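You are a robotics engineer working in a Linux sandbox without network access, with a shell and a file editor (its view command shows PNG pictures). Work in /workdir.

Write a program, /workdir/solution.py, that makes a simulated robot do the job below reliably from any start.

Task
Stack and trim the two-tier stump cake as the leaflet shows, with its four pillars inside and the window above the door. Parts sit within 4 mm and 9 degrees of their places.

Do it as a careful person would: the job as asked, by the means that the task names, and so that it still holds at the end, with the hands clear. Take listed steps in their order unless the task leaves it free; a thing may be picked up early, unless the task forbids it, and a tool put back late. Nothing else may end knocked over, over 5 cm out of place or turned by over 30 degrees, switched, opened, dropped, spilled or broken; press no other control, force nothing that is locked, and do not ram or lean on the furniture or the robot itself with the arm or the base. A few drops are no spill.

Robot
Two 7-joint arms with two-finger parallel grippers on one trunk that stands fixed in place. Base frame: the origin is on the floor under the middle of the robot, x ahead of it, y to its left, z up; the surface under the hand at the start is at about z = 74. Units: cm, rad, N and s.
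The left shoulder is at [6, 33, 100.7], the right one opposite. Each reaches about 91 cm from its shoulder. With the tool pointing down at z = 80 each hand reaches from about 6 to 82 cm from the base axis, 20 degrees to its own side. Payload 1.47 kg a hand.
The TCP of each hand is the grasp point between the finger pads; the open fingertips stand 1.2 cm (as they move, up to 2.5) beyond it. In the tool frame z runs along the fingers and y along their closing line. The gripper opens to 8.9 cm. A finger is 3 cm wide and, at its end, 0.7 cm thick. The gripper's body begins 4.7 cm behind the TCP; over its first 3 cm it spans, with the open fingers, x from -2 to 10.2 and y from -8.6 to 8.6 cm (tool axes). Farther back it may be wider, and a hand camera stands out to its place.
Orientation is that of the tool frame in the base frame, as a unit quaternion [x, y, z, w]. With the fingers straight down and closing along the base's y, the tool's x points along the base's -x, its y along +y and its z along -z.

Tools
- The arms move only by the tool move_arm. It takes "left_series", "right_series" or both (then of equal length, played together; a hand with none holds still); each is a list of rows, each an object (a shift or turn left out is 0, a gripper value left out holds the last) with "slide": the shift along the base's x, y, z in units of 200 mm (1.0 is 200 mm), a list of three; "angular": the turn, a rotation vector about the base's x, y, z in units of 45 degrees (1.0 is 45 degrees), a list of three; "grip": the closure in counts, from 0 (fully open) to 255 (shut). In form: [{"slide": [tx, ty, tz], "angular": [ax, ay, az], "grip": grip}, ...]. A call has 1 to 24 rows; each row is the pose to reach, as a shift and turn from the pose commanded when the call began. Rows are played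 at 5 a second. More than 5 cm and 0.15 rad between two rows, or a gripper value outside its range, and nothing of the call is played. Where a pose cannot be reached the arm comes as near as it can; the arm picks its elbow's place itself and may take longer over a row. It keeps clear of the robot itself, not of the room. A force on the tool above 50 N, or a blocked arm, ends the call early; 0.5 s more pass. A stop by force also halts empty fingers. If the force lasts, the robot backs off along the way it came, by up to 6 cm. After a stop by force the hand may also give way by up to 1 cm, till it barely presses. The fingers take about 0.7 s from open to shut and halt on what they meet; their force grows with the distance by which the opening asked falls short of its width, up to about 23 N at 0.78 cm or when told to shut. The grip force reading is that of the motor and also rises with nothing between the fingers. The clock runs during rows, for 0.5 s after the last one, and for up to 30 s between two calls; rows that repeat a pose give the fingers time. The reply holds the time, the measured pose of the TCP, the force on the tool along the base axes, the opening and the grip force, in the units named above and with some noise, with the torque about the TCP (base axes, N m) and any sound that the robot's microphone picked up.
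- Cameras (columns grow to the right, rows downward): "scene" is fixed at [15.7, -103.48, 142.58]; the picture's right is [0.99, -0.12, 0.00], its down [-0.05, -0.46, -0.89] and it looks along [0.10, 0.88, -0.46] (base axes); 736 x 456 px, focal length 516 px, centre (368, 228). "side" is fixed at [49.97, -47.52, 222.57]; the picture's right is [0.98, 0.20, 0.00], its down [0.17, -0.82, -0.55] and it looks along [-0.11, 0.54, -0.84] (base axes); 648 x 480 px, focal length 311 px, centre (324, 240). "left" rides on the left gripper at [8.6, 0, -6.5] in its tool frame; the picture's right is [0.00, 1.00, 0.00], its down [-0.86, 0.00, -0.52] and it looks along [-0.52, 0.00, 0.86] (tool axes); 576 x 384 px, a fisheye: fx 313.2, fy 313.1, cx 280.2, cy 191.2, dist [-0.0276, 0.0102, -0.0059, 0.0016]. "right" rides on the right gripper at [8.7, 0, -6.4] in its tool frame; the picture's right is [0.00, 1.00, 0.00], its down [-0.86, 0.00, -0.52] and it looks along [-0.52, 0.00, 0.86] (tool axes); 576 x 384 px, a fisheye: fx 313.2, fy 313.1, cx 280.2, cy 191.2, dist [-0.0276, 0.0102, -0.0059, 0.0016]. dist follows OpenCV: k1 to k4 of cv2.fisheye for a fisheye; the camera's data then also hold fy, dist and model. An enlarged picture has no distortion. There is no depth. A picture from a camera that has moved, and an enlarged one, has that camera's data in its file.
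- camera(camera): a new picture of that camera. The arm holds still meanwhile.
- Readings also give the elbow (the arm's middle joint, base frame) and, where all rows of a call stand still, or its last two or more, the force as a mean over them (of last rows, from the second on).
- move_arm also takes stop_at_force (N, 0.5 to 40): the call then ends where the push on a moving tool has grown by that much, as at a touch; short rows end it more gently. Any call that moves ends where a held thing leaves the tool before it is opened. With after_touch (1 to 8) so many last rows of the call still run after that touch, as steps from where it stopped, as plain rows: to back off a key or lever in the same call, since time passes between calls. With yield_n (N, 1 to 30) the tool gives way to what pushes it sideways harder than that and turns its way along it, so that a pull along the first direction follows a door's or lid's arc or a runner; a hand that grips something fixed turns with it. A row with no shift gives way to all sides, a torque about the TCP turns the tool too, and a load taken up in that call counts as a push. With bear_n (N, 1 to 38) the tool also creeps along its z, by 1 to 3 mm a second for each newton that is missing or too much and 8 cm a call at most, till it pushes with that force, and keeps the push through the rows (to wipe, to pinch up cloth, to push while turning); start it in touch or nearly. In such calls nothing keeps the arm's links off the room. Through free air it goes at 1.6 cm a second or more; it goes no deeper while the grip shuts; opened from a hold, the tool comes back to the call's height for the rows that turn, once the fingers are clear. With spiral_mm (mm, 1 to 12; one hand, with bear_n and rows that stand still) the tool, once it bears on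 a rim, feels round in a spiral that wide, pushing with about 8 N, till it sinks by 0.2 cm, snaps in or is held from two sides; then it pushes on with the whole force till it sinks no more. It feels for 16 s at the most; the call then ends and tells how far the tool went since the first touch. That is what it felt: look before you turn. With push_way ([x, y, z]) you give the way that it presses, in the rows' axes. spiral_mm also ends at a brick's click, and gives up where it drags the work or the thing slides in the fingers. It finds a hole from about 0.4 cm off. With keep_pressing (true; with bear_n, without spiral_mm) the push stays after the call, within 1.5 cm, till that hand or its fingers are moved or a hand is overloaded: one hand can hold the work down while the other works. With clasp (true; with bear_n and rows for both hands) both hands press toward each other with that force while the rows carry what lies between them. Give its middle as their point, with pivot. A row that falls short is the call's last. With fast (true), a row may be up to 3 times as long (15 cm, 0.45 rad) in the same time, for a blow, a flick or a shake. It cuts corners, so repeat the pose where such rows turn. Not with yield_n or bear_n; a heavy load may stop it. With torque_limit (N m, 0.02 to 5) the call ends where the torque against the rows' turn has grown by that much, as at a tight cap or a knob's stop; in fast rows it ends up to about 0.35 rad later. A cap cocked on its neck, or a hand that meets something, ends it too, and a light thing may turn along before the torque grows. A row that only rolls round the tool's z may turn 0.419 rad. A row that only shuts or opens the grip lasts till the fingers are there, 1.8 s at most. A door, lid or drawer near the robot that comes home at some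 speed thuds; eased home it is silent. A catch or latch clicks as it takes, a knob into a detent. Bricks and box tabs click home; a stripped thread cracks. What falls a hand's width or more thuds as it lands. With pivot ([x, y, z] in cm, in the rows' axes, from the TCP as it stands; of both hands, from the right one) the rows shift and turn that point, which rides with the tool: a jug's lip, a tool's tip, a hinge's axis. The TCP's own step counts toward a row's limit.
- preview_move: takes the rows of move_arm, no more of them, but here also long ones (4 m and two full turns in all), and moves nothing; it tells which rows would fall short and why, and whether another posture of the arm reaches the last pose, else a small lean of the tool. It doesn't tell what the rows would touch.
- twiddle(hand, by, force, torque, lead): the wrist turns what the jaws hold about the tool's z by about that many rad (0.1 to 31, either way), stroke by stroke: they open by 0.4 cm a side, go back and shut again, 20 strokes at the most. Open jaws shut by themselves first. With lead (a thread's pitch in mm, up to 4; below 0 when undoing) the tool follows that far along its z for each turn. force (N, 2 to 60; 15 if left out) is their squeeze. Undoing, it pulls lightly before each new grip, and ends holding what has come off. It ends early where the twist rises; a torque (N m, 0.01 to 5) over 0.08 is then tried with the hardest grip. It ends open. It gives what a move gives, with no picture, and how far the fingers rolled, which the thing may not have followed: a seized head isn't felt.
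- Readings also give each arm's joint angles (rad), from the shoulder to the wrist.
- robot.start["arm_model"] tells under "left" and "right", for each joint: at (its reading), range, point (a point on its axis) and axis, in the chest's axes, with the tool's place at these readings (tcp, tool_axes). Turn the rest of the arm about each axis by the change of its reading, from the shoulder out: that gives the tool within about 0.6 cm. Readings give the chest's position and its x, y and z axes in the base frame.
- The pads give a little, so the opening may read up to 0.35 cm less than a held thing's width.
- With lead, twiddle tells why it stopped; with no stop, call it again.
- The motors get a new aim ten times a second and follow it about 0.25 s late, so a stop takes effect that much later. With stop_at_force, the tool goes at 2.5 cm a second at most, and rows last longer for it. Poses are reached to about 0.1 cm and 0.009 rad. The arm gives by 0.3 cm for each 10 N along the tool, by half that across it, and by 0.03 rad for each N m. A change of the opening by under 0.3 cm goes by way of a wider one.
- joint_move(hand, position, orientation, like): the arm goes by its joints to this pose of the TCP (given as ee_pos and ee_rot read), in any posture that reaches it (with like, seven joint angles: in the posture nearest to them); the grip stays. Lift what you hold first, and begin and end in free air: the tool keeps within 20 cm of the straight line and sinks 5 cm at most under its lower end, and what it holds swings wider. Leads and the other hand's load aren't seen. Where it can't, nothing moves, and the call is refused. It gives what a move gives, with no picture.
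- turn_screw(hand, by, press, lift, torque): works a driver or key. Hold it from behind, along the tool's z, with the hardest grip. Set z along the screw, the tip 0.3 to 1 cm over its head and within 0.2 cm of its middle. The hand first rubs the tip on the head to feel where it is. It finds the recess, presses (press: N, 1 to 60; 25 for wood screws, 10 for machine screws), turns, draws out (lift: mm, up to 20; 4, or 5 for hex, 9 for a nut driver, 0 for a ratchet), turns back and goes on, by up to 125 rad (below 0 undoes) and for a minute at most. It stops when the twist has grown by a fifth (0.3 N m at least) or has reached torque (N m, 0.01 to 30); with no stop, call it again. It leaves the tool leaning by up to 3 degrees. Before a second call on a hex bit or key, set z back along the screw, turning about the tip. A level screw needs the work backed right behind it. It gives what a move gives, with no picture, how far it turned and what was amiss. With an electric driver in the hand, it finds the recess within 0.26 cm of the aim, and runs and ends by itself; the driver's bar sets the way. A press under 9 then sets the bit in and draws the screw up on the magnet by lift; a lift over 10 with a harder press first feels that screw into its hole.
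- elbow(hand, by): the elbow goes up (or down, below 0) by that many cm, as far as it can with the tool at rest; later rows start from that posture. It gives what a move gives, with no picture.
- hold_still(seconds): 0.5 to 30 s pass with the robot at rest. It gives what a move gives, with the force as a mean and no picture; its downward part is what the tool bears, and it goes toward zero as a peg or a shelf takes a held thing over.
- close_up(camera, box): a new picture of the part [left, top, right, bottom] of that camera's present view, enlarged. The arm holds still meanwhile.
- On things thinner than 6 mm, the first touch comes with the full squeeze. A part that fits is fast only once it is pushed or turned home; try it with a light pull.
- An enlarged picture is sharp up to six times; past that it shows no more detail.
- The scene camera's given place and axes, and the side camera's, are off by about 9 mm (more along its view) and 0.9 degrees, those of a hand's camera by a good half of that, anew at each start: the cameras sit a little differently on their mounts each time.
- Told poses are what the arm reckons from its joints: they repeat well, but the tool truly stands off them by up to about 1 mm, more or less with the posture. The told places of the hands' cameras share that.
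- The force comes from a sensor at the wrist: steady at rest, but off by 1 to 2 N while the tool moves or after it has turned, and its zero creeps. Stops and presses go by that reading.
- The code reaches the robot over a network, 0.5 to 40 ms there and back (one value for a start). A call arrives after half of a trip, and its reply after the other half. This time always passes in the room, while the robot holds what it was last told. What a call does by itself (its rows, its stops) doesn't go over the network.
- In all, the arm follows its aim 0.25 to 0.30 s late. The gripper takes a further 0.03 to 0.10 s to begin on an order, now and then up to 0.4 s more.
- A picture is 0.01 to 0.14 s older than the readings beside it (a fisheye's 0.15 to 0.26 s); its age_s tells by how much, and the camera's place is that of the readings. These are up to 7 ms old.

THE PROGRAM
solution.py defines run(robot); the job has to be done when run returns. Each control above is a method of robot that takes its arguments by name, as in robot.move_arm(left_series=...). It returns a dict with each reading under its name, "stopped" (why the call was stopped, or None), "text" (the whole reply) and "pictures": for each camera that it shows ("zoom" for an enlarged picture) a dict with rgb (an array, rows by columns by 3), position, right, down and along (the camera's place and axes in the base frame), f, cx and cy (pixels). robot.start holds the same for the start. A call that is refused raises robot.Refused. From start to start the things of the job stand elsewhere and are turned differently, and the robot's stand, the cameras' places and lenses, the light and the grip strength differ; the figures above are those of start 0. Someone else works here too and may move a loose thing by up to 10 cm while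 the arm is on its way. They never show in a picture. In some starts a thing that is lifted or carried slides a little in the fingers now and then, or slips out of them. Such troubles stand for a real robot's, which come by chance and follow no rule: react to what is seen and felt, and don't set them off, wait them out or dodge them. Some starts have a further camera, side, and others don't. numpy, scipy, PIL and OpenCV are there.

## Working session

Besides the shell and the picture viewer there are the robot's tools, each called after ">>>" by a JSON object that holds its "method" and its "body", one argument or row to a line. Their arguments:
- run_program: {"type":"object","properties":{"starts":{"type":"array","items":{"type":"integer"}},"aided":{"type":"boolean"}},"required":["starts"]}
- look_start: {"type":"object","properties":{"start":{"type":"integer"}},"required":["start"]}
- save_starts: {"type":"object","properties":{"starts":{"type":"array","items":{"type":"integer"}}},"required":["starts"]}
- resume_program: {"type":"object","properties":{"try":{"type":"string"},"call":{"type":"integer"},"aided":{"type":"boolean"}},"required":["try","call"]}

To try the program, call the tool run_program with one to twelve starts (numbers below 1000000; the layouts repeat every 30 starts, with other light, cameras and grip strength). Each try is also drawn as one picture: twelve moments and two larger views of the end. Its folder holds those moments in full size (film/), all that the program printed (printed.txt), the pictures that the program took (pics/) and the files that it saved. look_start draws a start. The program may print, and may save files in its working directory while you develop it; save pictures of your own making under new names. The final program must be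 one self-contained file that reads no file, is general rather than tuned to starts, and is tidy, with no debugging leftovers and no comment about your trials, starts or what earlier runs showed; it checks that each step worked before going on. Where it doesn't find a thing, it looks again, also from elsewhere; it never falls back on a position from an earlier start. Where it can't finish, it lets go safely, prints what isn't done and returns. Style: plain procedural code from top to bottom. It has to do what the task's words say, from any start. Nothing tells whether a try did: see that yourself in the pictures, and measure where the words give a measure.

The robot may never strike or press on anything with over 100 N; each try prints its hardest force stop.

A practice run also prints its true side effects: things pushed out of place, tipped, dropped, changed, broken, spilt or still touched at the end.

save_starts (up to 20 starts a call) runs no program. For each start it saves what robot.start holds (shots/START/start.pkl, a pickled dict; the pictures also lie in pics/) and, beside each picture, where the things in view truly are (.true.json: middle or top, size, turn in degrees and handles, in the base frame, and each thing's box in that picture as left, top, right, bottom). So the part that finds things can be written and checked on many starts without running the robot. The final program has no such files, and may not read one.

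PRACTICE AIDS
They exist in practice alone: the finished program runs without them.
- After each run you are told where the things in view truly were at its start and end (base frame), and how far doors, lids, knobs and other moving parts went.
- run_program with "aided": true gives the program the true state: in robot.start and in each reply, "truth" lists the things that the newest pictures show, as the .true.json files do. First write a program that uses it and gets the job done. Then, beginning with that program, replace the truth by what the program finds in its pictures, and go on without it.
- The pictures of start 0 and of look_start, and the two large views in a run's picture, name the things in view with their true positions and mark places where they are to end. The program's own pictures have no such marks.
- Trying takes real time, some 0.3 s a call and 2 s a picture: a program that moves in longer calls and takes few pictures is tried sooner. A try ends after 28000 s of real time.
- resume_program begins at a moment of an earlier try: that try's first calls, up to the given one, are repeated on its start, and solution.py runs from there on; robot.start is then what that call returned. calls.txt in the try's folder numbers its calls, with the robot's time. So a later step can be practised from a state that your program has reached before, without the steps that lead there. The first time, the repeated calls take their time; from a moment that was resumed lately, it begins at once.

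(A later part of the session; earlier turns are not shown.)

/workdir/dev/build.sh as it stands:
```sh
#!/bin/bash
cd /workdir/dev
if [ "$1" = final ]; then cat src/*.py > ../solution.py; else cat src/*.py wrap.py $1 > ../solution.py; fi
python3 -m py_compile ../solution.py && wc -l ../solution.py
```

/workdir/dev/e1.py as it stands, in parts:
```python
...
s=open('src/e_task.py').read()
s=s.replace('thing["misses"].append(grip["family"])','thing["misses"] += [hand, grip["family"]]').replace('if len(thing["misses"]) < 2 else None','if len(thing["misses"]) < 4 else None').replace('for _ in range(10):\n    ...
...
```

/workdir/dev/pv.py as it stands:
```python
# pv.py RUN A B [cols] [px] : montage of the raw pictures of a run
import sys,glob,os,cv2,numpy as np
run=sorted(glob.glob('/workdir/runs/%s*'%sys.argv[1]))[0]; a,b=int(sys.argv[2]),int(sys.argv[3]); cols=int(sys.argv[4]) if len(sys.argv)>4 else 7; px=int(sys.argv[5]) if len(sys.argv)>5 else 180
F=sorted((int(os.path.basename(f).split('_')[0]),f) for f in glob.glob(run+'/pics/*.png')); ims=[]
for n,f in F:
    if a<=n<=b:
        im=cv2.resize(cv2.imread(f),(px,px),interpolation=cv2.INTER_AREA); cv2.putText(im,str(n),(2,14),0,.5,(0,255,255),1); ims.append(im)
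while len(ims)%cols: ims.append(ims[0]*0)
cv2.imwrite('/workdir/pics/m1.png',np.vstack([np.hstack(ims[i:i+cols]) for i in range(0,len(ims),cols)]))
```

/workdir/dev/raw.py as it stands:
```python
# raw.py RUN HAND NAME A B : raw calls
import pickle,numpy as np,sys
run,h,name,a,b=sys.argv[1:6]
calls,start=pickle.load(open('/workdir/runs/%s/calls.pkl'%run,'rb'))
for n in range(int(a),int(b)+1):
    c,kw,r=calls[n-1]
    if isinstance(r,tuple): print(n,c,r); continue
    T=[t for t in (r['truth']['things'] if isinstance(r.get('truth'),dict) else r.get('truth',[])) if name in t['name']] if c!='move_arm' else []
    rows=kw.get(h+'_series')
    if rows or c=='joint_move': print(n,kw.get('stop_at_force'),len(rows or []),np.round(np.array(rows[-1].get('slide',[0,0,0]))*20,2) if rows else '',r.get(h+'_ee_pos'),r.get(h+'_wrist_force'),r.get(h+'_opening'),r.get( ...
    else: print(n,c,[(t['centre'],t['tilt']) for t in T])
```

>>> {"method": "run_program", "body": {
  "starts": [221,222,223,224,225,226,227,228,229]
}}

```text
start 221: the program ran to its end; ended at 872 s after 522 calls; force stops 0; side effects: none; picture: runs/048_start221/film.png
truly, at the start (base frame, cm): large stump tier middle [58.4, 6.2, 79.1], turned -88.0 degrees; cake pillar middle [65.8, 41.5, 79.1], turned -90.0 degrees; cake pillar middle [65.8, 36.3, 79.1], turned -90.0 degrees; cake pillar middle [65.9, 31.1, 79.1], turned -90.0 degrees; cake pillar middle [65.9, 25.9, 79.1], turned -90.0 degrees; small stump tier middle [64.5, -18.2, 80.6], turned -72.0 degrees; beeswax candle middle [60.2, 36.7, 78.2], turned -90.0 degrees; beeswax candle middle [60.2, 32.7, 78.2], turned -90.0 degrees; beeswax candle middle [60.3, 28.7, 78.2], turned -90.0 degrees; marzipan toadstool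 middle [39.2, 26.9, 75.0], turned -145.0 degrees; marzipan toadstool middle [78.0, 31.1, 75.0], turned 96.0 degrees; marzipan shelf fungus middle [39.0, 15.8, 74.7], turned -40.0 degrees; marzipan shelf fungus middle [41.9, -41.6, 74.7], turned 71.0 degrees; marzipan shelf fungus middle [46.7, -26.8, 75.5], turned -20.0 degrees; marzipan fairy door middle [48.4, 40.8, 76.6], turned 84.0 degrees; marble door board middle [48.2, 30.0, 74.4], turned -90.0 degrees
truly, at the end (base frame, cm): large stump tier middle [58.4, 6.2, 79.1], turned -88.0 degrees; cake pillar middle [62.4, 8.5, 79.8], turned -104.0 degrees; cake pillar middle [62.6, 4.2, 79.8], turned -38.0 degrees; cake pillar middle [58.2, 8.3, 79.8], turned -145.0 degrees; cake pillar middle [58.4, 4.2, 79.8], turned -81.0 degrees; small stump tier middle [60.5, 6.3, 87.0], turned -88.0 degrees; beeswax candle middle [59.1, 6.2, 92.4], turned 62.0 degrees; beeswax candle middle [60.9, 8.6, 92.4], turned 72.0 degrees; beeswax candle middle [61.0, 3.9, 92.4], turned -73.0 degrees; marzipan toadstool middle [52.9, 1.1, 85.1], turned 145.0 degrees; marzipan toadstool middle [52.7, 11.2, 85.1], turned 116.0 degrees; marzipan shelf fungus middle [51.5, 12.7, 80.4], turned -134.0 degrees; marzipan shelf fungus middle [55.1, -2.7, 78.2], turned -20.0 degrees; marzipan shelf fungus middle [52.0, -0.8, 81.0], turned -43.0 degrees; marzipan fairy door middle [49.1, 5.9, 77.8], turned -88.0 degrees
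The cake is stacked and trimmed.

start 222: the program ran to its end; ended at 895 s after 548 calls; force stops 0; side effects: none; picture: runs/048_start222/film.png
truly, at the start (base frame, cm): large stump tier middle [42.4, -9.3, 79.1], turned 174.0 degrees; cake pillar middle [61.0, 26.3, 79.1], turned -90.0 degrees; cake pillar middle [61.0, 21.1, 79.1], turned -90.0 degrees; cake pillar middle [61.0, 15.9, 79.1], turned -90.0 degrees; cake pillar middle [61.0, 10.7, 79.1], turned -90.0 degrees; small stump tier middle [57.1, -32.0, 80.6], turned -91.0 degrees; beeswax candle middle [55.4, 21.5, 78.2], turned -90.0 degrees; beeswax candle middle [55.4, 17.5, 78.2], turned -90.0 degrees; beeswax candle middle [55.4, 13.5, 78.2], turned -90.0 degrees; marzipan toadstool middle [63.0, -5.5, 75.0], turned 23.0 degrees; marzipan toadstool middle [62.3, 36.1, 75.0], turned 120.0 degrees; marzipan shelf fungus middle [64.8, -45.9, 74.7], turned -58.0 degrees; marzipan shelf fungus middle [52.9, -44.9, 74.7], turned 150.0 degrees; marzipan shelf fungus middle [36.2, -33.0, 75.4], turned -51.0 degrees; marzipan fairy door middle [40.9, 22.3, 77.0], turned 134.0 degrees; marble door board middle [44.3, 15.6, 74.4], turned -102.0 degrees
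truly, at the end (base frame, cm): large stump tier middle [42.4, -9.3, 79.1], turned 174.0 degrees; cake pillar middle [44.1, -13.6, 79.8], turned -126.0 degrees; cake pillar middle [39.9, -13.2, 79.8], turned -142.0 degrees; cake pillar middle [44.5, -9.4, 79.8], turned -99.0 degrees; cake pillar middle [40.4, -9.0, 79.8], turned -100.0 degrees; small stump tier middle [42.2, -11.3, 87.0], turned 174.0 degrees; beeswax candle middle [42.4, -9.9, 92.4], turned -112.0 degrees; beeswax candle middle [44.7, -12.0, 92.4], turned -66.0 degrees; beeswax candle middle [39.9, -11.5, 92.4], turned 174.0 degrees; marzipan toadstool middle [38.0, -3.1, 85.1], turned -19.0 degrees; marzipan toadstool middle [48.2, -4.4, 85.1], turned 23.0 degrees; marzipan shelf fungus middle [36.5, -1.9, 81.0], turned -141.0 degrees; marzipan shelf fungus middle [34.1, -4.7, 78.2], turned -119.0 degrees; marzipan shelf fungus middle [49.8, -3.4, 80.4], turned 129.0 degrees; marzipan fairy door middle [43.4, 0.0, 77.8], turned 173.0 degrees; marble marzipan board middle [42.2, -38.5, 74.4], turned -90.0 degrees
The cake is stacked and trimmed.

start 223: the program ran to its end; ended at 912 s after 547 calls; force stops 0; side effects: none; picture: runs/048_start223/film.png
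truly, at the start (base frame, cm): large stump tier middle [53.8, -3.7, 79.1], turned -88.0 degrees; cake pillar middle [60.4, 31.2, 79.1], turned -85.0 degrees; cake pillar middle [60.9, 26.0, 79.1], turned -85.0 degrees; cake pillar middle [61.3, 20.8, 79.1], turned -85.0 degrees; cake pillar middle [61.7, 15.6, 79.1], turned -85.0 degrees; small stump tier middle [58.6, -35.7, 80.6], turned -107.0 degrees; beeswax candle middle [55.2, 25.9, 78.2], turned -85.0 degrees; beeswax candle middle [55.6, 22.0, 78.2], turned -85.0 degrees; beeswax candle middle [55.9, 18.0, 78.2], turned -85.0 degrees; marzipan toadstool middle [35.3, 11.1, 75.0], turned 64.0 degrees; marzipan toadstool middle [34.1, -5.2, 75.0], turned 51.0 degrees; marzipan shelf fungus middle [47.7, -23.2, 75.5], turned -58.0 degrees; marzipan shelf fungus middle [36.0, -46.1, 75.3], turned -167.0 degrees; marzipan shelf fungus middle [34.3, -17.8, 74.7], turned -84.0 degrees; marzipan fairy door middle [40.1, 31.5, 76.6], turned -155.0 degrees; marble marzipan board middle [42.2, -33.5, 74.4], turned -90.0 degrees
truly, at the end (base frame, cm): large stump tier middle [53.8, -3.7, 79.1], turned -88.0 degrees; cake pillar middle [57.8, -1.4, 79.8], turned -103.0 degrees; cake pillar middle [57.9, -5.6, 79.8], turned -18.0 degrees; cake pillar middle [53.6, -1.6, 79.8], turned -97.0 degrees; cake pillar middle [53.8, -5.8, 79.8], turned -177.0 degrees; small stump tier middle [55.7, -3.7, 87.0], turned -88.0 degrees; beeswax candle middle [54.4, -3.7, 92.4], turned -28.0 degrees; beeswax candle middle [56.1, -1.2, 92.4], turned 48.0 degrees; beeswax candle middle [56.3, -6.0, 92.4], turned -72.0 degrees; marzipan toadstool middle [48.2, 1.3, 85.1], turned 90.0 degrees; marzipan toadstool middle [48.3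, -8.8, 85.1], turned 152.0 degrees; marzipan shelf fungus middle [50.5, -12.6, 78.2], turned -21.0 degrees; marzipan shelf fungus middle [47.3, -10.7, 81.0], turned -43.0 degrees; marzipan shelf fungus middle [46.9, 2.8, 80.4], turned -133.0 degrees; marzipan fairy door middle [44.5, -4.1, 77.8], turned -88.0 degrees; marble marzipan board middle [42.2, -33.5, 74.4], turned -90.0 degrees
The cake is stacked and trimmed.

start 224: the program ran to its end; ended at 1006 s after 620 calls; force stops 0; side effects: none; picture: runs/048_start224/film.png
truly, at the start (base frame, cm): large stump tier middle [62.7, 5.0, 79.1], turned -90.0 degrees; cake pillar middle [70.3, 40.8, 79.1], turned -89.0 degrees; cake pillar middle [70.4, 35.6, 79.1], turned -89.0 degrees; cake pillar middle [70.5, 30.4, 79.1], turned -89.0 degrees; cake pillar middle [70.5, 25.2, 79.1], turned -89.0 degrees; small stump tier middle [70.6, -19.5, 80.6], turned -86.0 degrees; beeswax candle middle [64.8, 36.0, 78.2], turned -89.0 degrees; beeswax candle middle [64.8, 32.0, 78.2], turned -89.0 degrees; beeswax candle middle [64.9, 28.0, 78.2], turned -89.0 degrees; marzipan toadstool middle [86.1, 31.9, 75.0], turned 62.0 degrees; marzipan toadstool middle [52.5, 35.9, 75.8], turned 76.0 degrees; marzipan shelf fungus middle [47.3, -13.6, 75.5], turned -108.0 degrees; marzipan shelf fungus middle [44.5, 15.6, 74.7], turned 81.0 degrees; marzipan shelf fungus middle [43.7, -25.4, 74.7], turned -31.0 degrees; marzipan fairy door middle [57.0, 22.9, 77.0], turned 87.0 degrees; marble door board middle [54.6, 30.5, 74.4], turned -104.0 degrees
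truly, at the end (base frame, cm): large stump tier middle [62.7, 5.0, 79.1], turned -90.0 degrees; cake pillar middle [66.7, 7.1, 79.8], turned -129.0 degrees; cake pillar middle [66.7, 2.9, 79.8], turned -64.0 degrees; cake pillar middle [62.6, 7.1, 79.8], turned -90.0 degrees; cake pillar middle [62.6, 2.9, 79.8], turned -104.0 degrees; small stump tier middle [64.7, 5.0, 87.0], turned -89.0 degrees; beeswax candle middle [63.3, 4.9, 92.4], turned -73.0 degrees; beeswax candle middle [65.0, 7.3, 92.4], turned -102.0 degrees; beeswax candle middle [65.1, 2.6, 92.4], turned -134.0 degrees; marzipan toadstool middle [57.1, 10.2, 85.1], turned 119.0 degrees; marzipan toadstool middle [57.0, 0.1, 85.1], turned 105.0 degrees; marzipan shelf fungus middle [55.9, -1.6, 81.0], turned -45.0 degrees; marzipan shelf fungus middle [59.1, -3.7, 78.2], turned -23.0 degrees; marzipan shelf fungus middle [56.0, 11.8, 80.4], turned -135.0 degrees; marzipan fairy door middle [53.4, 5.0, 77.8], turned -90.0 degrees
The cake is stacked and trimmed.

start 225: the program ran to its end; ended at 868 s after 541 calls; force stops 0; side effects: stump door broken; picture: runs/048_start225/film.png
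truly, at the start (base frame, cm): large stump tier middle [46.4, 5.5, 79.1], turned -85.0 degrees; cake pillar middle [55.1, 45.1, 79.1], turned -98.0 degrees; cake pillar middle [54.5, 39.9, 79.1], turned -98.0 degrees; cake pillar middle [53.8, 34.8, 79.1], turned -98.0 degrees; cake pillar middle [53.1, 29.6, 79.1], turned -98.0 degrees; small stump tier middle [56.0, -18.9, 80.6], turned -83.0 degrees; beeswax candle middle [49.0, 41.1, 78.2], turned -98.0 degrees; beeswax candle middle [48.4, 37.1, 78.2], turned -98.0 degrees; beeswax candle middle [47.9, 33.1, 78.2], turned -98.0 degrees; marzipan toadstool middle [27.5, 27.1, 75.0], turned -149.0 degrees; marzipan toadstool middle [67.7, 39.1, 75.0], turned -18.0 degrees; marzipan shelf fungus middle [43.3, -19.5, 75.3], turned -164.0 degrees; marzipan shelf fungus middle [30.1, -17.9, 75.0], turned 111.0 degrees; marzipan shelf fungus middle [37.8, -33.8, 75.5], turned 145.0 degrees; marzipan fairy door middle [36.5, 37.7, 77.4], turned -51.0 degrees; pillar block middle [51.3, 37.7, 75.4], turned -98.0 degrees
truly, at the end (base frame, cm): large stump tier middle [46.4, 5.5, 79.1], turned -85.0 degrees; cake pillar middle [50.3, 7.9, 79.8], turned -139.0 degrees; cake pillar middle [50.7, 3.7, 79.8], turned -146.0 degrees; cake pillar middle [46.1, 7.5, 79.8], turned -114.0 degrees; cake pillar middle [46.4, 3.4, 79.8], turned -125.0 degrees; small stump tier middle [48.4, 5.6, 87.0], turned -85.0 degrees; beeswax candle middle [47.0, 5.4, 92.4], turned 79.0 degrees; beeswax candle middle [48.6, 8.1, 92.4], turned -169.0 degrees; beeswax candle middle [49.0, 3.3, 92.4], turned -86.0 degrees; marzipan toadstool middle [41.1, -0.1, 85.1], turned 59.0 degrees; marzipan toadstool middle [40.5, 10.2, 85.1],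 turned 125.0 degrees; marzipan shelf fungus middle [39.1, 11.6, 80.4], turned -131.0 degrees; marzipan shelf fungus middle [40.1, -1.8, 81.0], turned -40.0 degrees; marzipan shelf fungus middle [43.5, -3.6, 78.2], turned -17.0 degrees; marzipan fairy door middle [37.0, 4.5, 77.8], turned -85.0 degrees; marble door board middle [37.6, 33.7, 74.4], turned -87.0 degrees
The cake is stacked and trimmed.

start 226: the program ran to its end; ended at 974 s after 588 calls; force stops 0; side effects: none; picture: runs/048_start226/film.png
truly, at the start (base frame, cm): large stump tier middle [59.8, 8.6, 79.1], turned -88.0 degrees; cake pillar middle [65.5, 47.4, 79.1], turned -93.0 degrees; cake pillar middle [65.3, 42.2, 79.1], turned -93.0 degrees; cake pillar middle [65.0, 37.0, 79.1], turned -93.0 degrees; cake pillar middle [64.8, 31.8, 79.1], turned -93.0 degrees; small stump tier middle [63.9, -22.5, 80.6], turned -112.0 degrees; beeswax candle middle [59.7, 42.9, 78.2], turned -93.0 degrees; beeswax candle middle [59.5, 38.9, 78.2], turned -93.0 degrees; beeswax candle middle [59.3, 34.9, 78.2], turned -93.0 degrees; marzipan toadstool middle [79.1, 38.1, 75.0], turned 112.0 degrees; marzipan toadstool middle [41.2, 23.6, 75.0], turned 87.0 degrees; marzipan shelf fungus middle [42.4, -36.1, 74.7], turned 29.0 degrees; marzipan shelf fungus middle [43.8, -22.5, 75.5], turned 25.0 degrees; marzipan shelf fungus middle [39.0, 0.7, 74.7], turned 127.0 degrees; marzipan fairy door middle [47.7, 34.1, 77.4], turned -153.0 degrees; marble marzipan board middle [49.1, -23.1, 74.4], turned -92.0 degrees
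truly, at the end (base frame, cm): large stump tier middle [59.9, 8.6, 79.1], turned -88.0 degrees; cake pillar middle [63.8, 10.9, 79.8], turned 70.0 degrees; cake pillar middle [64.0, 6.7, 79.8], turned -118.0 degrees; cake pillar middle [59.7, 10.7, 79.8], turned -129.0 degrees; cake pillar middle [59.8, 6.5, 79.8], turned -106.0 degrees; small stump tier middle [61.9, 8.7, 87.0], turned -87.0 degrees; beeswax candle middle [60.5, 8.7, 92.4], turned -57.0 degrees; beeswax candle middle [62.2, 11.2, 92.4], turned -102.0 degrees; beeswax candle middle [62.5, 6.3, 92.4], turned -26.0 degrees; marzipan toadstool middle [54.2, 13.5, 85.1], turned 109.0 degrees; marzipan toadstool middle [54.3, 3.3, 85.1], turned 151.0 degrees; marzipan shelf fungus middle [56.6, -0.3, 78.2], turned -20.0 degrees; marzipan shelf fungus middle [52.9, 15.1, 80.4], turned -133.0 degrees; marzipan shelf fungus middle [53.5, 1.6, 81.0], turned -43.0 degrees; marzipan fairy door middle [50.5, 8.2, 77.8], turned -88.0 degrees; marble door board middle [48.0, 38.5, 74.4], turned -102.0 degrees
The cake is stacked and trimmed.

start 227: the program ran to its end; ended at 887 s after 527 calls; force stops 0; side effects: none; picture: runs/048_start227/film.png
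truly, at the start (base frame, cm): large stump tier middle [54.0, 4.0, 79.1], turned -88.0 degrees; cake pillar middle [64.4, 40.3, 79.1], turned -90.0 degrees; cake pillar middle [64.4, 35.1, 79.1], turned -90.0 degrees; cake pillar middle [64.4, 29.9, 79.1], turned -90.0 degrees; cake pillar middle [64.3, 24.7, 79.1], turned -90.0 degrees; small stump tier middle [57.0, -37.6, 77.6], turned 151.0 degrees; beeswax candle middle [58.8, 35.5, 78.2], turned -90.0 degrees; beeswax candle middle [58.8, 31.5, 78.2], turned -90.0 degrees; beeswax candle middle [58.8, 27.5, 78.2], turned -90.0 degrees; marzipan toadstool middle [50.6, 47.1, 75.0], turned -81.0 degrees; marzipan toadstool middle [34.5, 20.0, 75.0], turned 15.0 degrees; marzipan shelf fungus middle [35.3, 6.6, 74.7], turned 150.0 degrees; marzipan shelf fungus middle [45.8, -23.5, 75.5], turned -52.0 degrees; marzipan shelf fungus middle [41.2, -35.8, 75.5], turned 135.0 degrees; marzipan fairy door middle [49.6, 32.9, 77.4], turned -131.0 degrees; marble door board middle [46.0, 29.4, 74.4], turned -90.0 degrees
truly, at the end (base frame, cm): large stump tier middle [54.0, 4.0, 79.1], turned -88.0 degrees; cake pillar middle [58.1, 6.2, 79.8], turned -105.0 degrees; cake pillar middle [58.2, 2.0, 79.8], turned -145.0 degrees; cake pillar middle [53.8, 6.1, 79.8], turned -134.0 degrees; cake pillar middle [54.0, 2.0, 79.8], turned -45.0 degrees; small stump tier middle [56.1, 4.1, 87.0], turned -88.0 degrees; beeswax candle middle [54.6, 4.1, 92.4], turned -104.0 degrees; beeswax candle middle [56.4, 6.5, 92.4], turned -164.0 degrees; beeswax candle middle [56.5, 1.7, 92.4], turned 77.0 degrees; marzipan toadstool middle [48.3, 9.1, 85.1], turned 76.0 degrees; marzipan toadstool middle [48.5, -1.1, 85.1],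 turned 78.0 degrees; marzipan shelf fungus middle [47.5, -2.9, 81.0], turned -44.0 degrees; marzipan shelf fungus middle [47.1, 10.6, 80.4], turned -134.0 degrees; marzipan shelf fungus middle [50.5, -4.8, 78.2], turned -21.0 degrees; marzipan fairy door middle [44.7, 3.9, 77.8], turned -89.0 degrees; marble door board middle [46.0, 29.4, 74.4], turned -90.0 degrees
The cake is stacked and trimmed.

start 228: the program ran to its end; ended at 796 s after 499 calls; force stops 0; side effects: none; picture: runs/048_start228/film.png
truly, at the start (base frame, cm): large stump tier middle [52.3, 5.4, 79.1], turned -90.0 degrees; cake pillar middle [61.6, 40.8, 79.1], turned -88.0 degrees; cake pillar middle [61.8, 35.6, 79.1], turned -88.0 degrees; cake pillar middle [61.9, 30.4, 79.1], turned -88.0 degrees; cake pillar middle [62.1, 25.2, 79.1], turned -88.0 degrees; small stump tier middle [57.3, -23.6, 80.6], turned -95.0 degrees; beeswax candle middle [56.2, 35.8, 78.2], turned -88.0 degrees; beeswax candle middle [56.3, 31.8, 78.2], turned -88.0 degrees; beeswax candle middle [56.4, 27.8, 78.2], turned -88.0 degrees; marzipan toadstool middle [49.6, 29.0, 75.5], turned -95.0 degrees; marzipan toadstool middle [36.0, 37.0, 75.0], turned -109.0 degrees; marzipan shelf fungus middle [37.1, -41.8, 74.7], turned -51.0 degrees; marzipan shelf fungus middle [40.8, -11.9, 75.5], turned -92.0 degrees; marzipan shelf fungus middle [57.4, -38.0, 74.7], turned -19.0 degrees; marzipan fairy door middle [33.7, 13.7, 76.6], turned 167.0 degrees; marble marzipan board middle [42.2, -23.5, 74.4], turned -90.0 degrees
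truly, at the end (base frame, cm): large stump tier middle [52.3, 5.4, 79.1], turned -90.0 degrees; cake pillar middle [56.5, 7.5, 79.8], turned -105.0 degrees; cake pillar middle [56.5, 3.3, 79.8], turned -135.0 degrees; cake pillar middle [52.2, 7.6, 79.8], turned -135.0 degrees; cake pillar middle [52.2, 3.4, 79.8], turned -135.0 degrees; small stump tier middle [54.4, 5.4, 87.0], turned -89.0 degrees; beeswax candle middle [53.0, 5.4, 92.4], turned -163.0 degrees; beeswax candle middle [54.8, 7.8, 92.4], turned -89.0 degrees; beeswax candle middle [54.8, 2.9, 92.4], turned -149.0 degrees; marzipan toadstool middle [46.8, 10.7, 85.1], turned 14.0 degrees; marzipan toadstool middle [46.6, 0.4, 85.1], turned 57.0 degrees; marzipan shelf fungus middle [45.6, 12.2, 80.4], turned -135.0 degrees; marzipan shelf fungus middle [45.5, -1.2, 81.0], turned -45.0 degrees; marzipan shelf fungus middle [48.6, -3.3, 78.2], turned -23.0 degrees; marzipan fairy door middle [43.0, 5.5, 77.8], turned -90.0 degrees
The cake is stacked and trimmed.

start 229: the program ran to its end; ended at 1032 s after 617 calls; force stops 0; side effects: none; picture: runs/048_start229/film.png
truly, at the start (base frame, cm): large stump tier middle [62.0, 5.8, 79.1], turned -87.0 degrees; cake pillar middle [73.6, 43.4, 79.1], turned -86.0 degrees; cake pillar middle [73.9, 38.2, 79.1], turned -86.0 degrees; cake pillar middle [74.3, 33.0, 79.1], turned -86.0 degrees; cake pillar middle [74.6, 27.8, 79.1], turned -86.0 degrees; small stump tier middle [70.7, -19.4, 80.6], turned -89.0 degrees; beeswax candle middle [68.3, 38.2, 78.2], turned -86.0 degrees; beeswax candle middle [68.6, 34.2, 78.2], turned -86.0 degrees; beeswax candle middle [68.8, 30.3, 78.2], turned -86.0 degrees; marzipan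 toadstool middle [47.3, 43.2, 75.0], turned -43.0 degrees; marzipan toadstool middle [57.6, 27.6, 75.8], turned -141.0 degrees; marzipan shelf fungus middle [72.0, -31.3, 74.7], turned -127.0 degrees; marzipan shelf fungus middle [45.9, -26.4, 75.1], turned -102.0 degrees; marzipan shelf fungus middle [58.0, -27.3, 75.4], turned 131.0 degrees; marzipan fairy door middle [43.1, 10.1, 76.6], turned 4.0 degrees; marble marzipan board middle [52.3, -25.5, 74.4], turned -87.0 degrees
truly, at the end (base frame, cm): large stump tier middle [62.0, 5.7, 79.1], turned -87.0 degrees; cake pillar middle [66.0, 8.0, 79.8], turned 167.0 degrees; cake pillar middle [66.1, 3.8, 79.8], turned -116.0 degrees; cake pillar middle [61.8, 7.9, 79.8], turned -179.0 degrees; cake pillar middle [62.0, 3.7, 79.8], turned 163.0 degrees; small stump tier middle [64.0, 5.8, 87.0], turned -88.0 degrees; beeswax candle middle [62.5, 5.9, 92.4], turned -58.0 degrees; beeswax candle middle [64.2, 8.2, 92.4], turned 46.0 degrees; beeswax candle middle [64.5, 3.5, 92.4], turned -43.0 degrees; marzipan toadstool middle [56.2, 10.6, 85.1], turned 127.0 degrees; marzipan toadstool middle [56.5, 0.4, 85.1], turned 140.0 degrees; marzipan shelf fungus middle [58.7, -3.1, 78.2], turned -20.0 degrees; marzipan shelf fungus middle [55.6, -1.3, 81.0], turned -42.0 degrees; marzipan shelf fungus middle [55.0, 12.2, 80.4], turned -132.0 degrees; marzipan fairy door middle [52.7, 5.4, 77.8], turned -87.0 degrees
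The cake is stacked and trimmed.
```

```bash
cd /workdir; python dev/pv.py 047_start212 270 520 10 128; cp pics/m1.png pics/a.png; python dev/pv.py 047_start214 165 270 10 128; cp pics/m1.png pics/b.png; python dev/pv.py 047_start216 165 290 10 128; python -c "
import cv2,numpy as np
cv2.imwrite('pics/m2.png',np.vstack([np.vstack([cv2.imread('pics/%s.png'%n),np.full((10,1280,3),255,np.uint8)]) for n in ('a','b','m1')]))"
```

```text
(no output)
```

View /workdir/pics/m2.png

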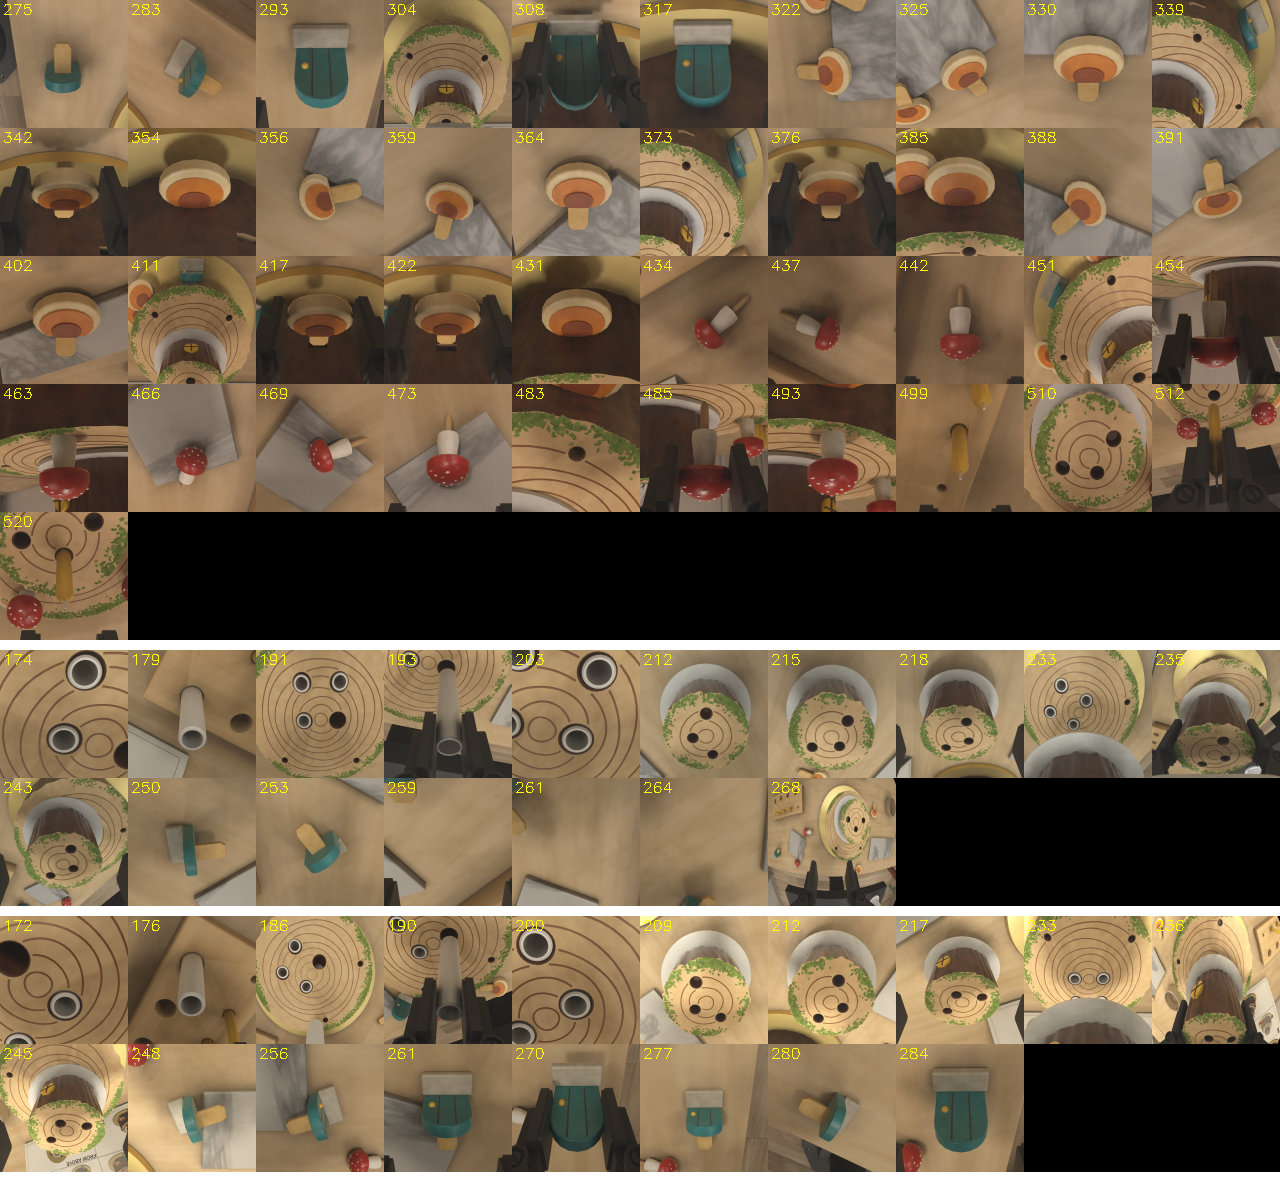

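```bash
cd /workdir; python dev/pv.py 048_start225 235 345 7 180; ls dev/*.py dev/*.sh | tr '\n' ' ' | sed 's/dev\///g' | cut -c1-1200; ls dev/replay* 2>/dev/null; head -30 dev/replay.py 2>/dev/null
```

```text
brief.sh build.sh dl.py e1.py e2.py e3.py e4.py e5.py e6.py e7.py e8.py e9.py ed.py fin.py kin.py lay.py lg.sh lg2.sh mc.py meas.py mont.py olib.py pv.py raw.py refine.py replay.py resume.sh show.py st1.py step.sh sv.py t1.py t10.py t11.py t12.py t13.py t14.py t15.py t16.py t17.py t18.py t19.py t2.py t20.py t21.py t22.py t23.py t24.py t25.py t26.py t27.py t3.py t30.py t31.py t32.py t33.py t34.py t35.py t36.py t37.py t38.py t39.py t4.py t40.py t41.py t42.py t43.py t44.py t45.py t46.py t47.py t48.py t49.py t5.py t50.py t51.py t52.py t53.py t54.py t55.py t56.py t57.py t58.py t6.py t60.py t7.py t8.py t9.py truth.py wrap.py x1.py x2.py x3.py x4.py x5.py x_drop.py x_drop2.py x_mix.py x_mix2.py x_only9.py x_r123.py x_r98.py x_relay.py x_t2.py x_tier.py xlib.py 
dev/replay.py
"""replay.py RUN [SRC]: runs a program against the recorded replies of a run"""
import sys,os,pickle,glob,cv2,numpy as np
run=sys.argv[1].rstrip('/'); out=run+'/replay'; os.makedirs(out,exist_ok=True); os.environ['DEVOUT']=out
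calls,start=pickle.load(open(run+'/calls.pkl','rb'))
src=''.join(open(f).read() for f in sorted(glob.glob(sys.argv[2]+'/*.py')))+open(os.path.dirname(os.path.abspath(__file__))+'/wrap.py').read() if len(sys.argv)>2 else open(run+'/solution.py').read()
files=dict(zip([k+1 for k,c in enumerate(calls) if c[0] in('camera','close_up') and not isinstance(c[2],tuple)],sorted((f for f in glob.glob(run+'/pics/*.png') if '/000_' not in f),key=lambda f:int(os.path.basename(f).split('_')[0]))))
class R:
    class Refused(Exception): pass
    def __init__(s): s.start=start; s.k=0
    def __getattr__(s,name):
        def f(**kw):
            c,_,r=calls[s.k]; s.k+=1
            assert c==name,('diverged',s.k,c,name)
            if isinstance(r,tuple): raise R.Refused(r[1])
            r=dict(r); r['pictures']={a:dict(b,rgb=cv2.imread(files[s.k])[...,::-1]) for a,b in r['pictures'].items()}
            return r
        return f
G={}; exec(compile(src,'sol','exec'),G); G['run'](R())
```

View /workdir/pics/m1.png

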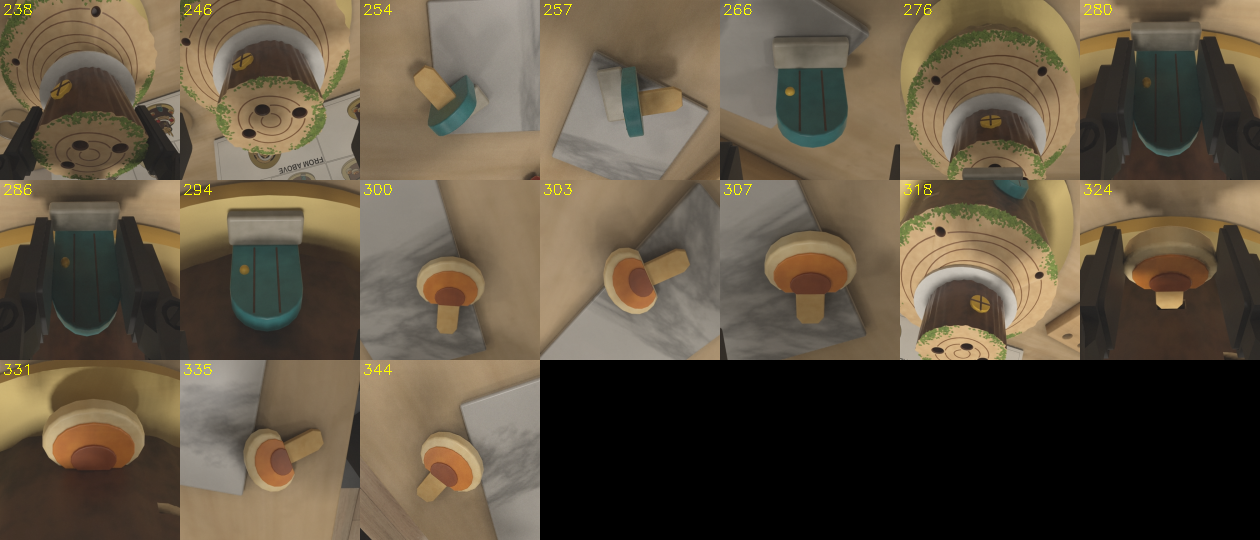

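```bash
cd /workdir; cat > dev/x_door.py <<'E'
_fp1=fit_part
def fit_part(k,b,s):
    return False if k=='fungus' else _fp1(k,b,s)
E
dev/build.sh /workdir/dev/x_door.py; sed -n 205,262p runs/048_start225/calls.txt | tr '\n' ';'
```

```text
1964 ../solution.py
205 325.5 s move_arm;206 328.6 s move_arm;207 330.6 s move_arm;208 331.9 s move_arm;209 333.4 s move_arm;210 335.4 s move_arm;211 335.4 s close_up;212 337.6 s joint_move;213 339.5 s joint_move;214 341.5 s joint_move;215 343.4 s move_arm;216 345.0 s joint_move;217 346.1 s move_arm;218 346.1 s close_up;219 349.4 s joint_move;220 350.5 s move_arm;221 350.5 s close_up;222 354.6 s joint_move;223 355.8 s move_arm;224 357.3 s joint_move;225 358.5 s joint_move;226 359.7 s joint_move;227 360.8 s joint_move;228 361.9 s move_arm;229 363.3 s move_arm;230 363.3 s close_up;231 364.3 s move_arm;232 366.9 s move_arm;233 369.0 s move_arm;234 370.6 s move_arm;235 372.4 s move_arm;236 373.3 s move_arm;237 377.5 s move_arm;238 379.2 s move_arm;239 379.2 s close_up;240 380.6 s move_arm;241 382.7 s move_arm;242 385.0 s move_arm;243 385.1 s close_up;244 385.9 s move_arm;245 387.3 s move_arm;246 388.6 s move_arm;247 389.9 s move_arm;248 389.9 s close_up;249 390.7 s move_arm;250 391.9 s move_arm;251 395.2 s move_arm;252 397.1 s move_arm;253 399.5 s move_arm;254 400.6 s move_arm;255 402.6 s move_arm;256 402.6 s close_up;257 403.9 s move_arm;258 405.2 s joint_move;259 407.3 s joint_move;260 409.2 s move_arm;261 409.2 s close_up;262 412.4 s joint_move;
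```

>>> {"method": "run_program", "body": {
  "starts": [225],
  "aided": true
}}

```text
start 225: the program ran to its end; ended at 397 s after 258 calls; force stops 0; side effects: none; picture: runs/049_start225/film.png
truly, at the start (base frame, cm): large stump tier middle [46.4, 5.5, 79.1], turned -85.0 degrees; cake pillar middle [55.1, 45.1, 79.1], turned -98.0 degrees; cake pillar middle [54.5, 39.9, 79.1], turned -98.0 degrees; cake pillar middle [53.8, 34.8, 79.1], turned -98.0 degrees; cake pillar middle [53.1, 29.6, 79.1], turned -98.0 degrees; small stump tier middle [56.0, -18.9, 80.6], turned -83.0 degrees; beeswax candle middle [49.0, 41.1, 78.2], turned -98.0 degrees; beeswax candle middle [48.4, 37.1, 78.2], turned -98.0 degrees; beeswax candle middle [47.9, 33.1, 78.2], turned -98.0 degrees; marzipan toadstool middle [27.5, 27.1, 75.0], turned -149.0 degrees; marzipan toadstool middle [67.7, 39.1, 75.0], turned -18.0 degrees; marzipan shelf fungus middle [43.3, -19.5, 75.3], turned -164.0 degrees; marzipan shelf fungus middle [30.1, -17.9, 75.0], turned 111.0 degrees; marzipan shelf fungus middle [37.8, -33.8, 75.5], turned 145.0 degrees; marzipan fairy door middle [36.5, 37.7, 77.4], turned -51.0 degrees; pillar block middle [51.3, 37.7, 75.4], turned -98.0 degrees
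truly, at the end (base frame, cm): large stump tier middle [46.4, 5.5, 79.1], turned -85.0 degrees; cake pillar middle [50.3, 7.8, 79.8], turned -134.0 degrees; cake pillar middle [50.6, 3.7, 79.8], turned -148.0 degrees; cake pillar middle [46.1, 7.5, 79.8], turned -158.0 degrees; cake pillar middle [46.4, 3.3, 79.8], turned -158.0 degrees; small stump tier middle [48.4, 5.6, 87.0], turned -85.0 degrees; beeswax candle middle [49.0, 41.1, 78.2], turned -98.0 degrees; beeswax candle middle [48.4, 37.1, 78.2], turned -98.0 degrees; beeswax candle middle [47.9, 33.1, 78.2], turned -98.0 degrees; marzipan toadstool middle [27.5, 27.1, 75.0], turned -149.0 degrees; marzipan toadstool middle [67.7, 39.1, 75.0], turned -18.0 degrees; marzipan shelf fungus middle [43.3, -19.5, 75.3], turned -164.0 degrees; marzipan shelf fungus middle [30.1, -17.9, 75.0], turned 111.0 degrees; marzipan shelf fungus middle [37.8, -33.8, 75.5], turned 145.0 degrees; marzipan fairy door middle [37.1, 4.5, 77.8], turned -85.0 degrees; marble door board middle [37.6, 33.7, 74.4], turned -87.0 degrees
Not done: fungus, fungus, fungus, toadstool, toadstool, candle, candle, candle
calls 258 sim 397 real 382 robot 346 flags 0 []
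```

```bash
cd /workdir; cat > solution.py <<'E'
def run(robot):
    print({k:v for k,v in robot.start.items() if k.split('_')[-1] in ('force','opening','pos','torque','s') or k=='stopped'})
    r=robot.camera(camera='left'); T=r['truth']; T=T['things'] if isinstance(T,dict) else T
    print([(t['name'],t['centre'],t['tilt'],t['yaw']) for t in T if 'fairy' in t['name']])
E
awk '$1>=195 && $1<=260' runs/049_start225/log.txt | cut -c1-170 | tail -22; python dev/raw.py 049_start225 left fairy 228 256
```

```text
 216   332  plan_for -> right fam0 c3.8 final True w5.0 pick [34.82, 36.33, 78.38] h-140.6 t165.5 put [34.84, 4.55, 78.88] h-175.1 t165.0
 225   346   fit grasp+ [0.0, 0.01, 0.02, -0.1, 0.1, -0.3] sup 1.00
 229   354  grasp -> True open 3.13 gf 16.0 at [36.53, 37.74, 77.51] h-50.9 t0.7 ERR [0.03, 0.04, 0.01] yaw -51/-51 tilt 1/0
 234   362    fit measure_base+ [0.02, 0.01, 0.03, -0.0, -0.0, 0.1] sup 1.00
 234   362   measure_base -> True ERR [-0.08, 0.01, 0.04] yaw -85/-85 tilt 0/0
 238   368    fit measure_held [0.03, 0.06, 0.02, -0.1, 0.0, 0.2] sup 0.52
 238   368    fit measure_held+ [0.2, 0.14, 0.4, -0.1, -0.2, -0.2] sup 0.99
 238   368   measure_held -> True ERR [-0.07, 0.03, 0.1] yaw -85/-85 tilt 0/1
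 240   371   stop touch 4 [31.63, 4.19, 79.4] F [0.5, -0.2, 0.0]
 241   374   stop touch 2.5 [32.47, 4.24, 79.45] F [-0.7, 0.3, -0.1]
 243   376    fit measure_held [-0.0, 0.01, -0.02, -0.0, -0.0, 0.1] sup 0.99
 243   376   measure_held -> True ERR [-0.01, 0.02, 0.08] yaw -85/-86 tilt 0/1
 245   380   feel_in -> in at [0.12, -2.24, -0.02, 0.0, -0.1, -0.3]
 247   384    stop touch 3 [34.96, 4.32, 79.44] F [-0.4, -0.2, 0.2]
 247   384   push_home -> True end [0.12, 0.01, -0.01, -0.1, -0.1, 0.2]
 250   388   fit sits+ [-0.07, -0.28, 0.06, -0.5, -0.5, 0.3] sup 0.73
 250   388   fit sits+ [-0.2, -0.02, 0.07, -0.3, 4.6, -0.5] sup 0.62
 250   388   fit sits+ [0.44, 0.01, 0.07, -0.7, -0.9, -0.7] sup 0.56
 254   392   fit sits+ [0.06, -0.04, -0.07, 1.3, -0.1, 1.7] sup 0.77
 254   392   fit sits+ [-0.19, -0.04, -0.03, 1.2, -0.7, 0.8] sup 0.54
 254   392   fit sits+ [-0.11, -0.03, 0.03, 0.1, 3.1, -0.0] sup 0.53
 254   392  sits -> home [0.03, 0.06, -0.07, 0.2, 1.3, 1.7] ERR [0.01, 0.18, 0.07] yaw -83/-85 tilt 1/0
228 move_arm []
229 move_arm []
230 move_arm []
231 move_arm []
232 move_arm []
233 move_arm []
234 close_up [([46.2, 5.1, 96.7], 9)]
235 move_arm []
236 move_arm []
237 move_arm []
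238 close_up [([33.1, 4.5, 78.0], 1)]
239 move_arm []
240 move_arm []
241 move_arm []
242 move_arm []
243 close_up [([33.6, 4.4, 77.9], 1)]
244 move_arm []
245 move_arm []
246 move_arm []
247 move_arm []
248 move_arm []
249 move_arm []
250 close_up [([37.1, 4.5, 77.8], 0)]
251 move_arm []
252 None 0  [33.06, 50.0, 111.96] [0.8, -0.3, 0.3] 3.04 0.0 
253 move_arm []
254 close_up [([37.1, 4.5, 77.8], 0)]
255 None 0  [33.07, 49.95, 111.98] [0.5, -0.3, 0.2] 3.04 0.2 
256 None 0  [33.08, 49.95, 111.98] [0.8, -0.3, 0.3] 3.04 0.1 
```

>>> {"method": "resume_program", "body": {
  "try": "048_start225",
  "call": 243,
  "aided": true
}}

```text
start 225: the program ran to its end; ended at 385 s after 1 calls; force stops 0; side effects: stump door broken; stump door is still touched; picture: runs/050_start225/film.png
truly, at the start (base frame, cm): large stump tier middle [46.4, 5.5, 79.1], turned -85.0 degrees; cake pillar middle [55.1, 45.1, 79.1], turned -98.0 degrees; cake pillar middle [54.5, 39.9, 79.1], turned -98.0 degrees; cake pillar middle [53.8, 34.8, 79.1], turned -98.0 degrees; cake pillar middle [53.1, 29.6, 79.1], turned -98.0 degrees; small stump tier middle [56.0, -18.9, 80.6], turned -83.0 degrees; beeswax candle middle [49.0, 41.1, 78.2], turned -98.0 degrees; beeswax candle middle [48.4, 37.1, 78.2], turned -98.0 degrees; beeswax candle middle [47.9, 33.1, 78.2], turned -98.0 degrees; marzipan toadstool middle [27.5, 27.1, 75.0], turned -149.0 degrees; marzipan toadstool middle [67.7, 39.1, 75.0], turned -18.0 degrees; marzipan shelf fungus middle [43.3, -19.5, 75.3], turned -164.0 degrees; marzipan shelf fungus middle [30.1, -17.9, 75.0], turned 111.0 degrees; marzipan shelf fungus middle [37.8, -33.8, 75.5], turned 145.0 degrees; marzipan fairy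 door middle [36.5, 37.7, 77.4], turned -51.0 degrees; pillar block middle [51.3, 37.7, 75.4], turned -98.0 degrees
truly, at the end (base frame, cm): large stump tier middle [46.4, 5.5, 79.1], turned -85.0 degrees; small stump tier middle [48.4, 5.7, 87.0], turned -85.0 degrees; beeswax candle middle [48.9, 41.1, 78.2], turned -98.0 degrees; beeswax candle middle [48.4, 37.1, 78.2], turned -98.0 degrees; beeswax candle middle [47.9, 33.1, 78.2], turned -98.0 degrees; marzipan toadstool middle [27.5, 27.1, 75.0], turned -149.0 degrees; marzipan toadstool middle [67.7, 39.1, 75.0], turned -18.0 degrees; marzipan shelf fungus middle [43.3, -19.5, 75.3], turned -164.0 degrees; marzipan shelf fungus middle [30.1, -17.9, 75.0], turned 111.0 degrees; marzipan shelf fungus middle [37.8, -33.8, 75.5], turned 145.0 degrees; marzipan fairy door middle [33.1, 4.4, 78.5], turned -85.0 degrees; marble door board middle [37.6, 33.7, 74.4], turned -87.0 degrees; marble marzipan board middle [35.7, -27.3, 74.4], turned -103.0 degrees; pastry ring middle [56.1, -18.9, 76.0], turned -83.0 degrees; pillar block middle [51.3, 37.7, 75.4], turned -98.0 degrees; stump cake leaflet middle [74.4, 6.6, 87.3], turned -90.0 degrees
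{'stopped': None, 'time_s': 385.1, 'left_ee_pos': [33.03, 49.99, 112.02], 'left_wrist_force': [-0.4, 0.1, -0.5], 'left_ft_torque': [0.0, -0.04, 0.0], 'left_opening': 3.04, 'left_grip_force': 0.0, 'right_ee_pos': [31.15, 4.25, 79.56], 'right_wrist_force': [0.2, 0.0, -0.2], 'right_ft_torque': [-0.01, 0.02, 0.0], 'right_opening': 3.13, 'right_grip_force': 16.2}
[('marzipan fairy door', [33.1, 4.4, 78.5], 1, -85.0)]
```

>>> {"method": "resume_program", "body": {
  "try": "048_start225",
  "call": 234,
  "aided": true
}}

```text
start 225: the program ran to its end; ended at 371 s after 1 calls; force stops 0; side effects: stump door broken; stump door is still touched; picture: runs/051_start225/film.png
truly, at the start (base frame, cm): large stump tier middle [46.4, 5.5, 79.1], turned -85.0 degrees; cake pillar middle [55.1, 45.1, 79.1], turned -98.0 degrees; cake pillar middle [54.5, 39.9, 79.1], turned -98.0 degrees; cake pillar middle [53.8, 34.8, 79.1], turned -98.0 degrees; cake pillar middle [53.1, 29.6, 79.1], turned -98.0 degrees; small stump tier middle [56.0, -18.9, 80.6], turned -83.0 degrees; beeswax candle middle [49.0, 41.1, 78.2], turned -98.0 degrees; beeswax candle middle [48.4, 37.1, 78.2], turned -98.0 degrees; beeswax candle middle [47.9, 33.1, 78.2], turned -98.0 degrees; marzipan toadstool middle [27.5, 27.1, 75.0], turned -149.0 degrees; marzipan toadstool middle [67.7, 39.1, 75.0], turned -18.0 degrees; marzipan shelf fungus middle [43.3, -19.5, 75.3], turned -164.0 degrees; marzipan shelf fungus middle [30.1, -17.9, 75.0], turned 111.0 degrees; marzipan shelf fungus middle [37.8, -33.8, 75.5], turned 145.0 degrees; marzipan fairy door middle [36.5, 37.7, 77.4], turned -51.0 degrees; pillar block middle [51.3, 37.7, 75.4], turned -98.0 degrees
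truly, at the end (base frame, cm): large stump tier middle [46.4, 5.5, 79.1], turned -85.0 degrees; small stump tier middle [48.4, 5.7, 87.0], turned -85.0 degrees; beeswax candle middle [48.9, 41.1, 78.2], turned -98.0 degrees; beeswax candle middle [48.4, 37.1, 78.2], turned -98.0 degrees; beeswax candle middle [47.9, 33.1, 78.2], turned -98.0 degrees; marzipan toadstool middle [27.5, 27.1, 75.0], turned -149.0 degrees; marzipan toadstool middle [67.7, 39.1, 75.0], turned -18.0 degrees; marzipan shelf fungus middle [43.3, -19.5, 75.3], turned -164.0 degrees; marzipan shelf fungus middle [30.1, -17.9, 75.0], turned 111.0 degrees; marzipan shelf fungus middle [37.8, -33.8, 75.5], turned 145.0 degrees; marzipan fairy door middle [36.5, 37.7, 77.4], turned -51.0 degrees; marble door board middle [37.6, 33.7, 74.4], turned -87.0 degrees; pillar block middle [51.3, 37.7, 75.4], turned -98.0 degrees
{'stopped': None, 'time_s': 370.6, 'left_ee_pos': [33.03, 49.98, 111.99], 'left_wrist_force': [-0.6, 0.2, -0.6], 'left_ft_torque': [-0.01, -0.06, 0.0], 'left_opening': 3.04, 'left_grip_force': 0.0, 'right_ee_pos': [35.0, 36.41, 78.46], 'right_wrist_force': [-0.1, -0.1, -0.3], 'right_ft_torque': [0.04, -0.04, 0.01], 'right_opening': 3.13, 'right_grip_force': 16.2}
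[('marzipan fairy door', [36.5, 37.7, 77.4], 0, -51.0)]
```

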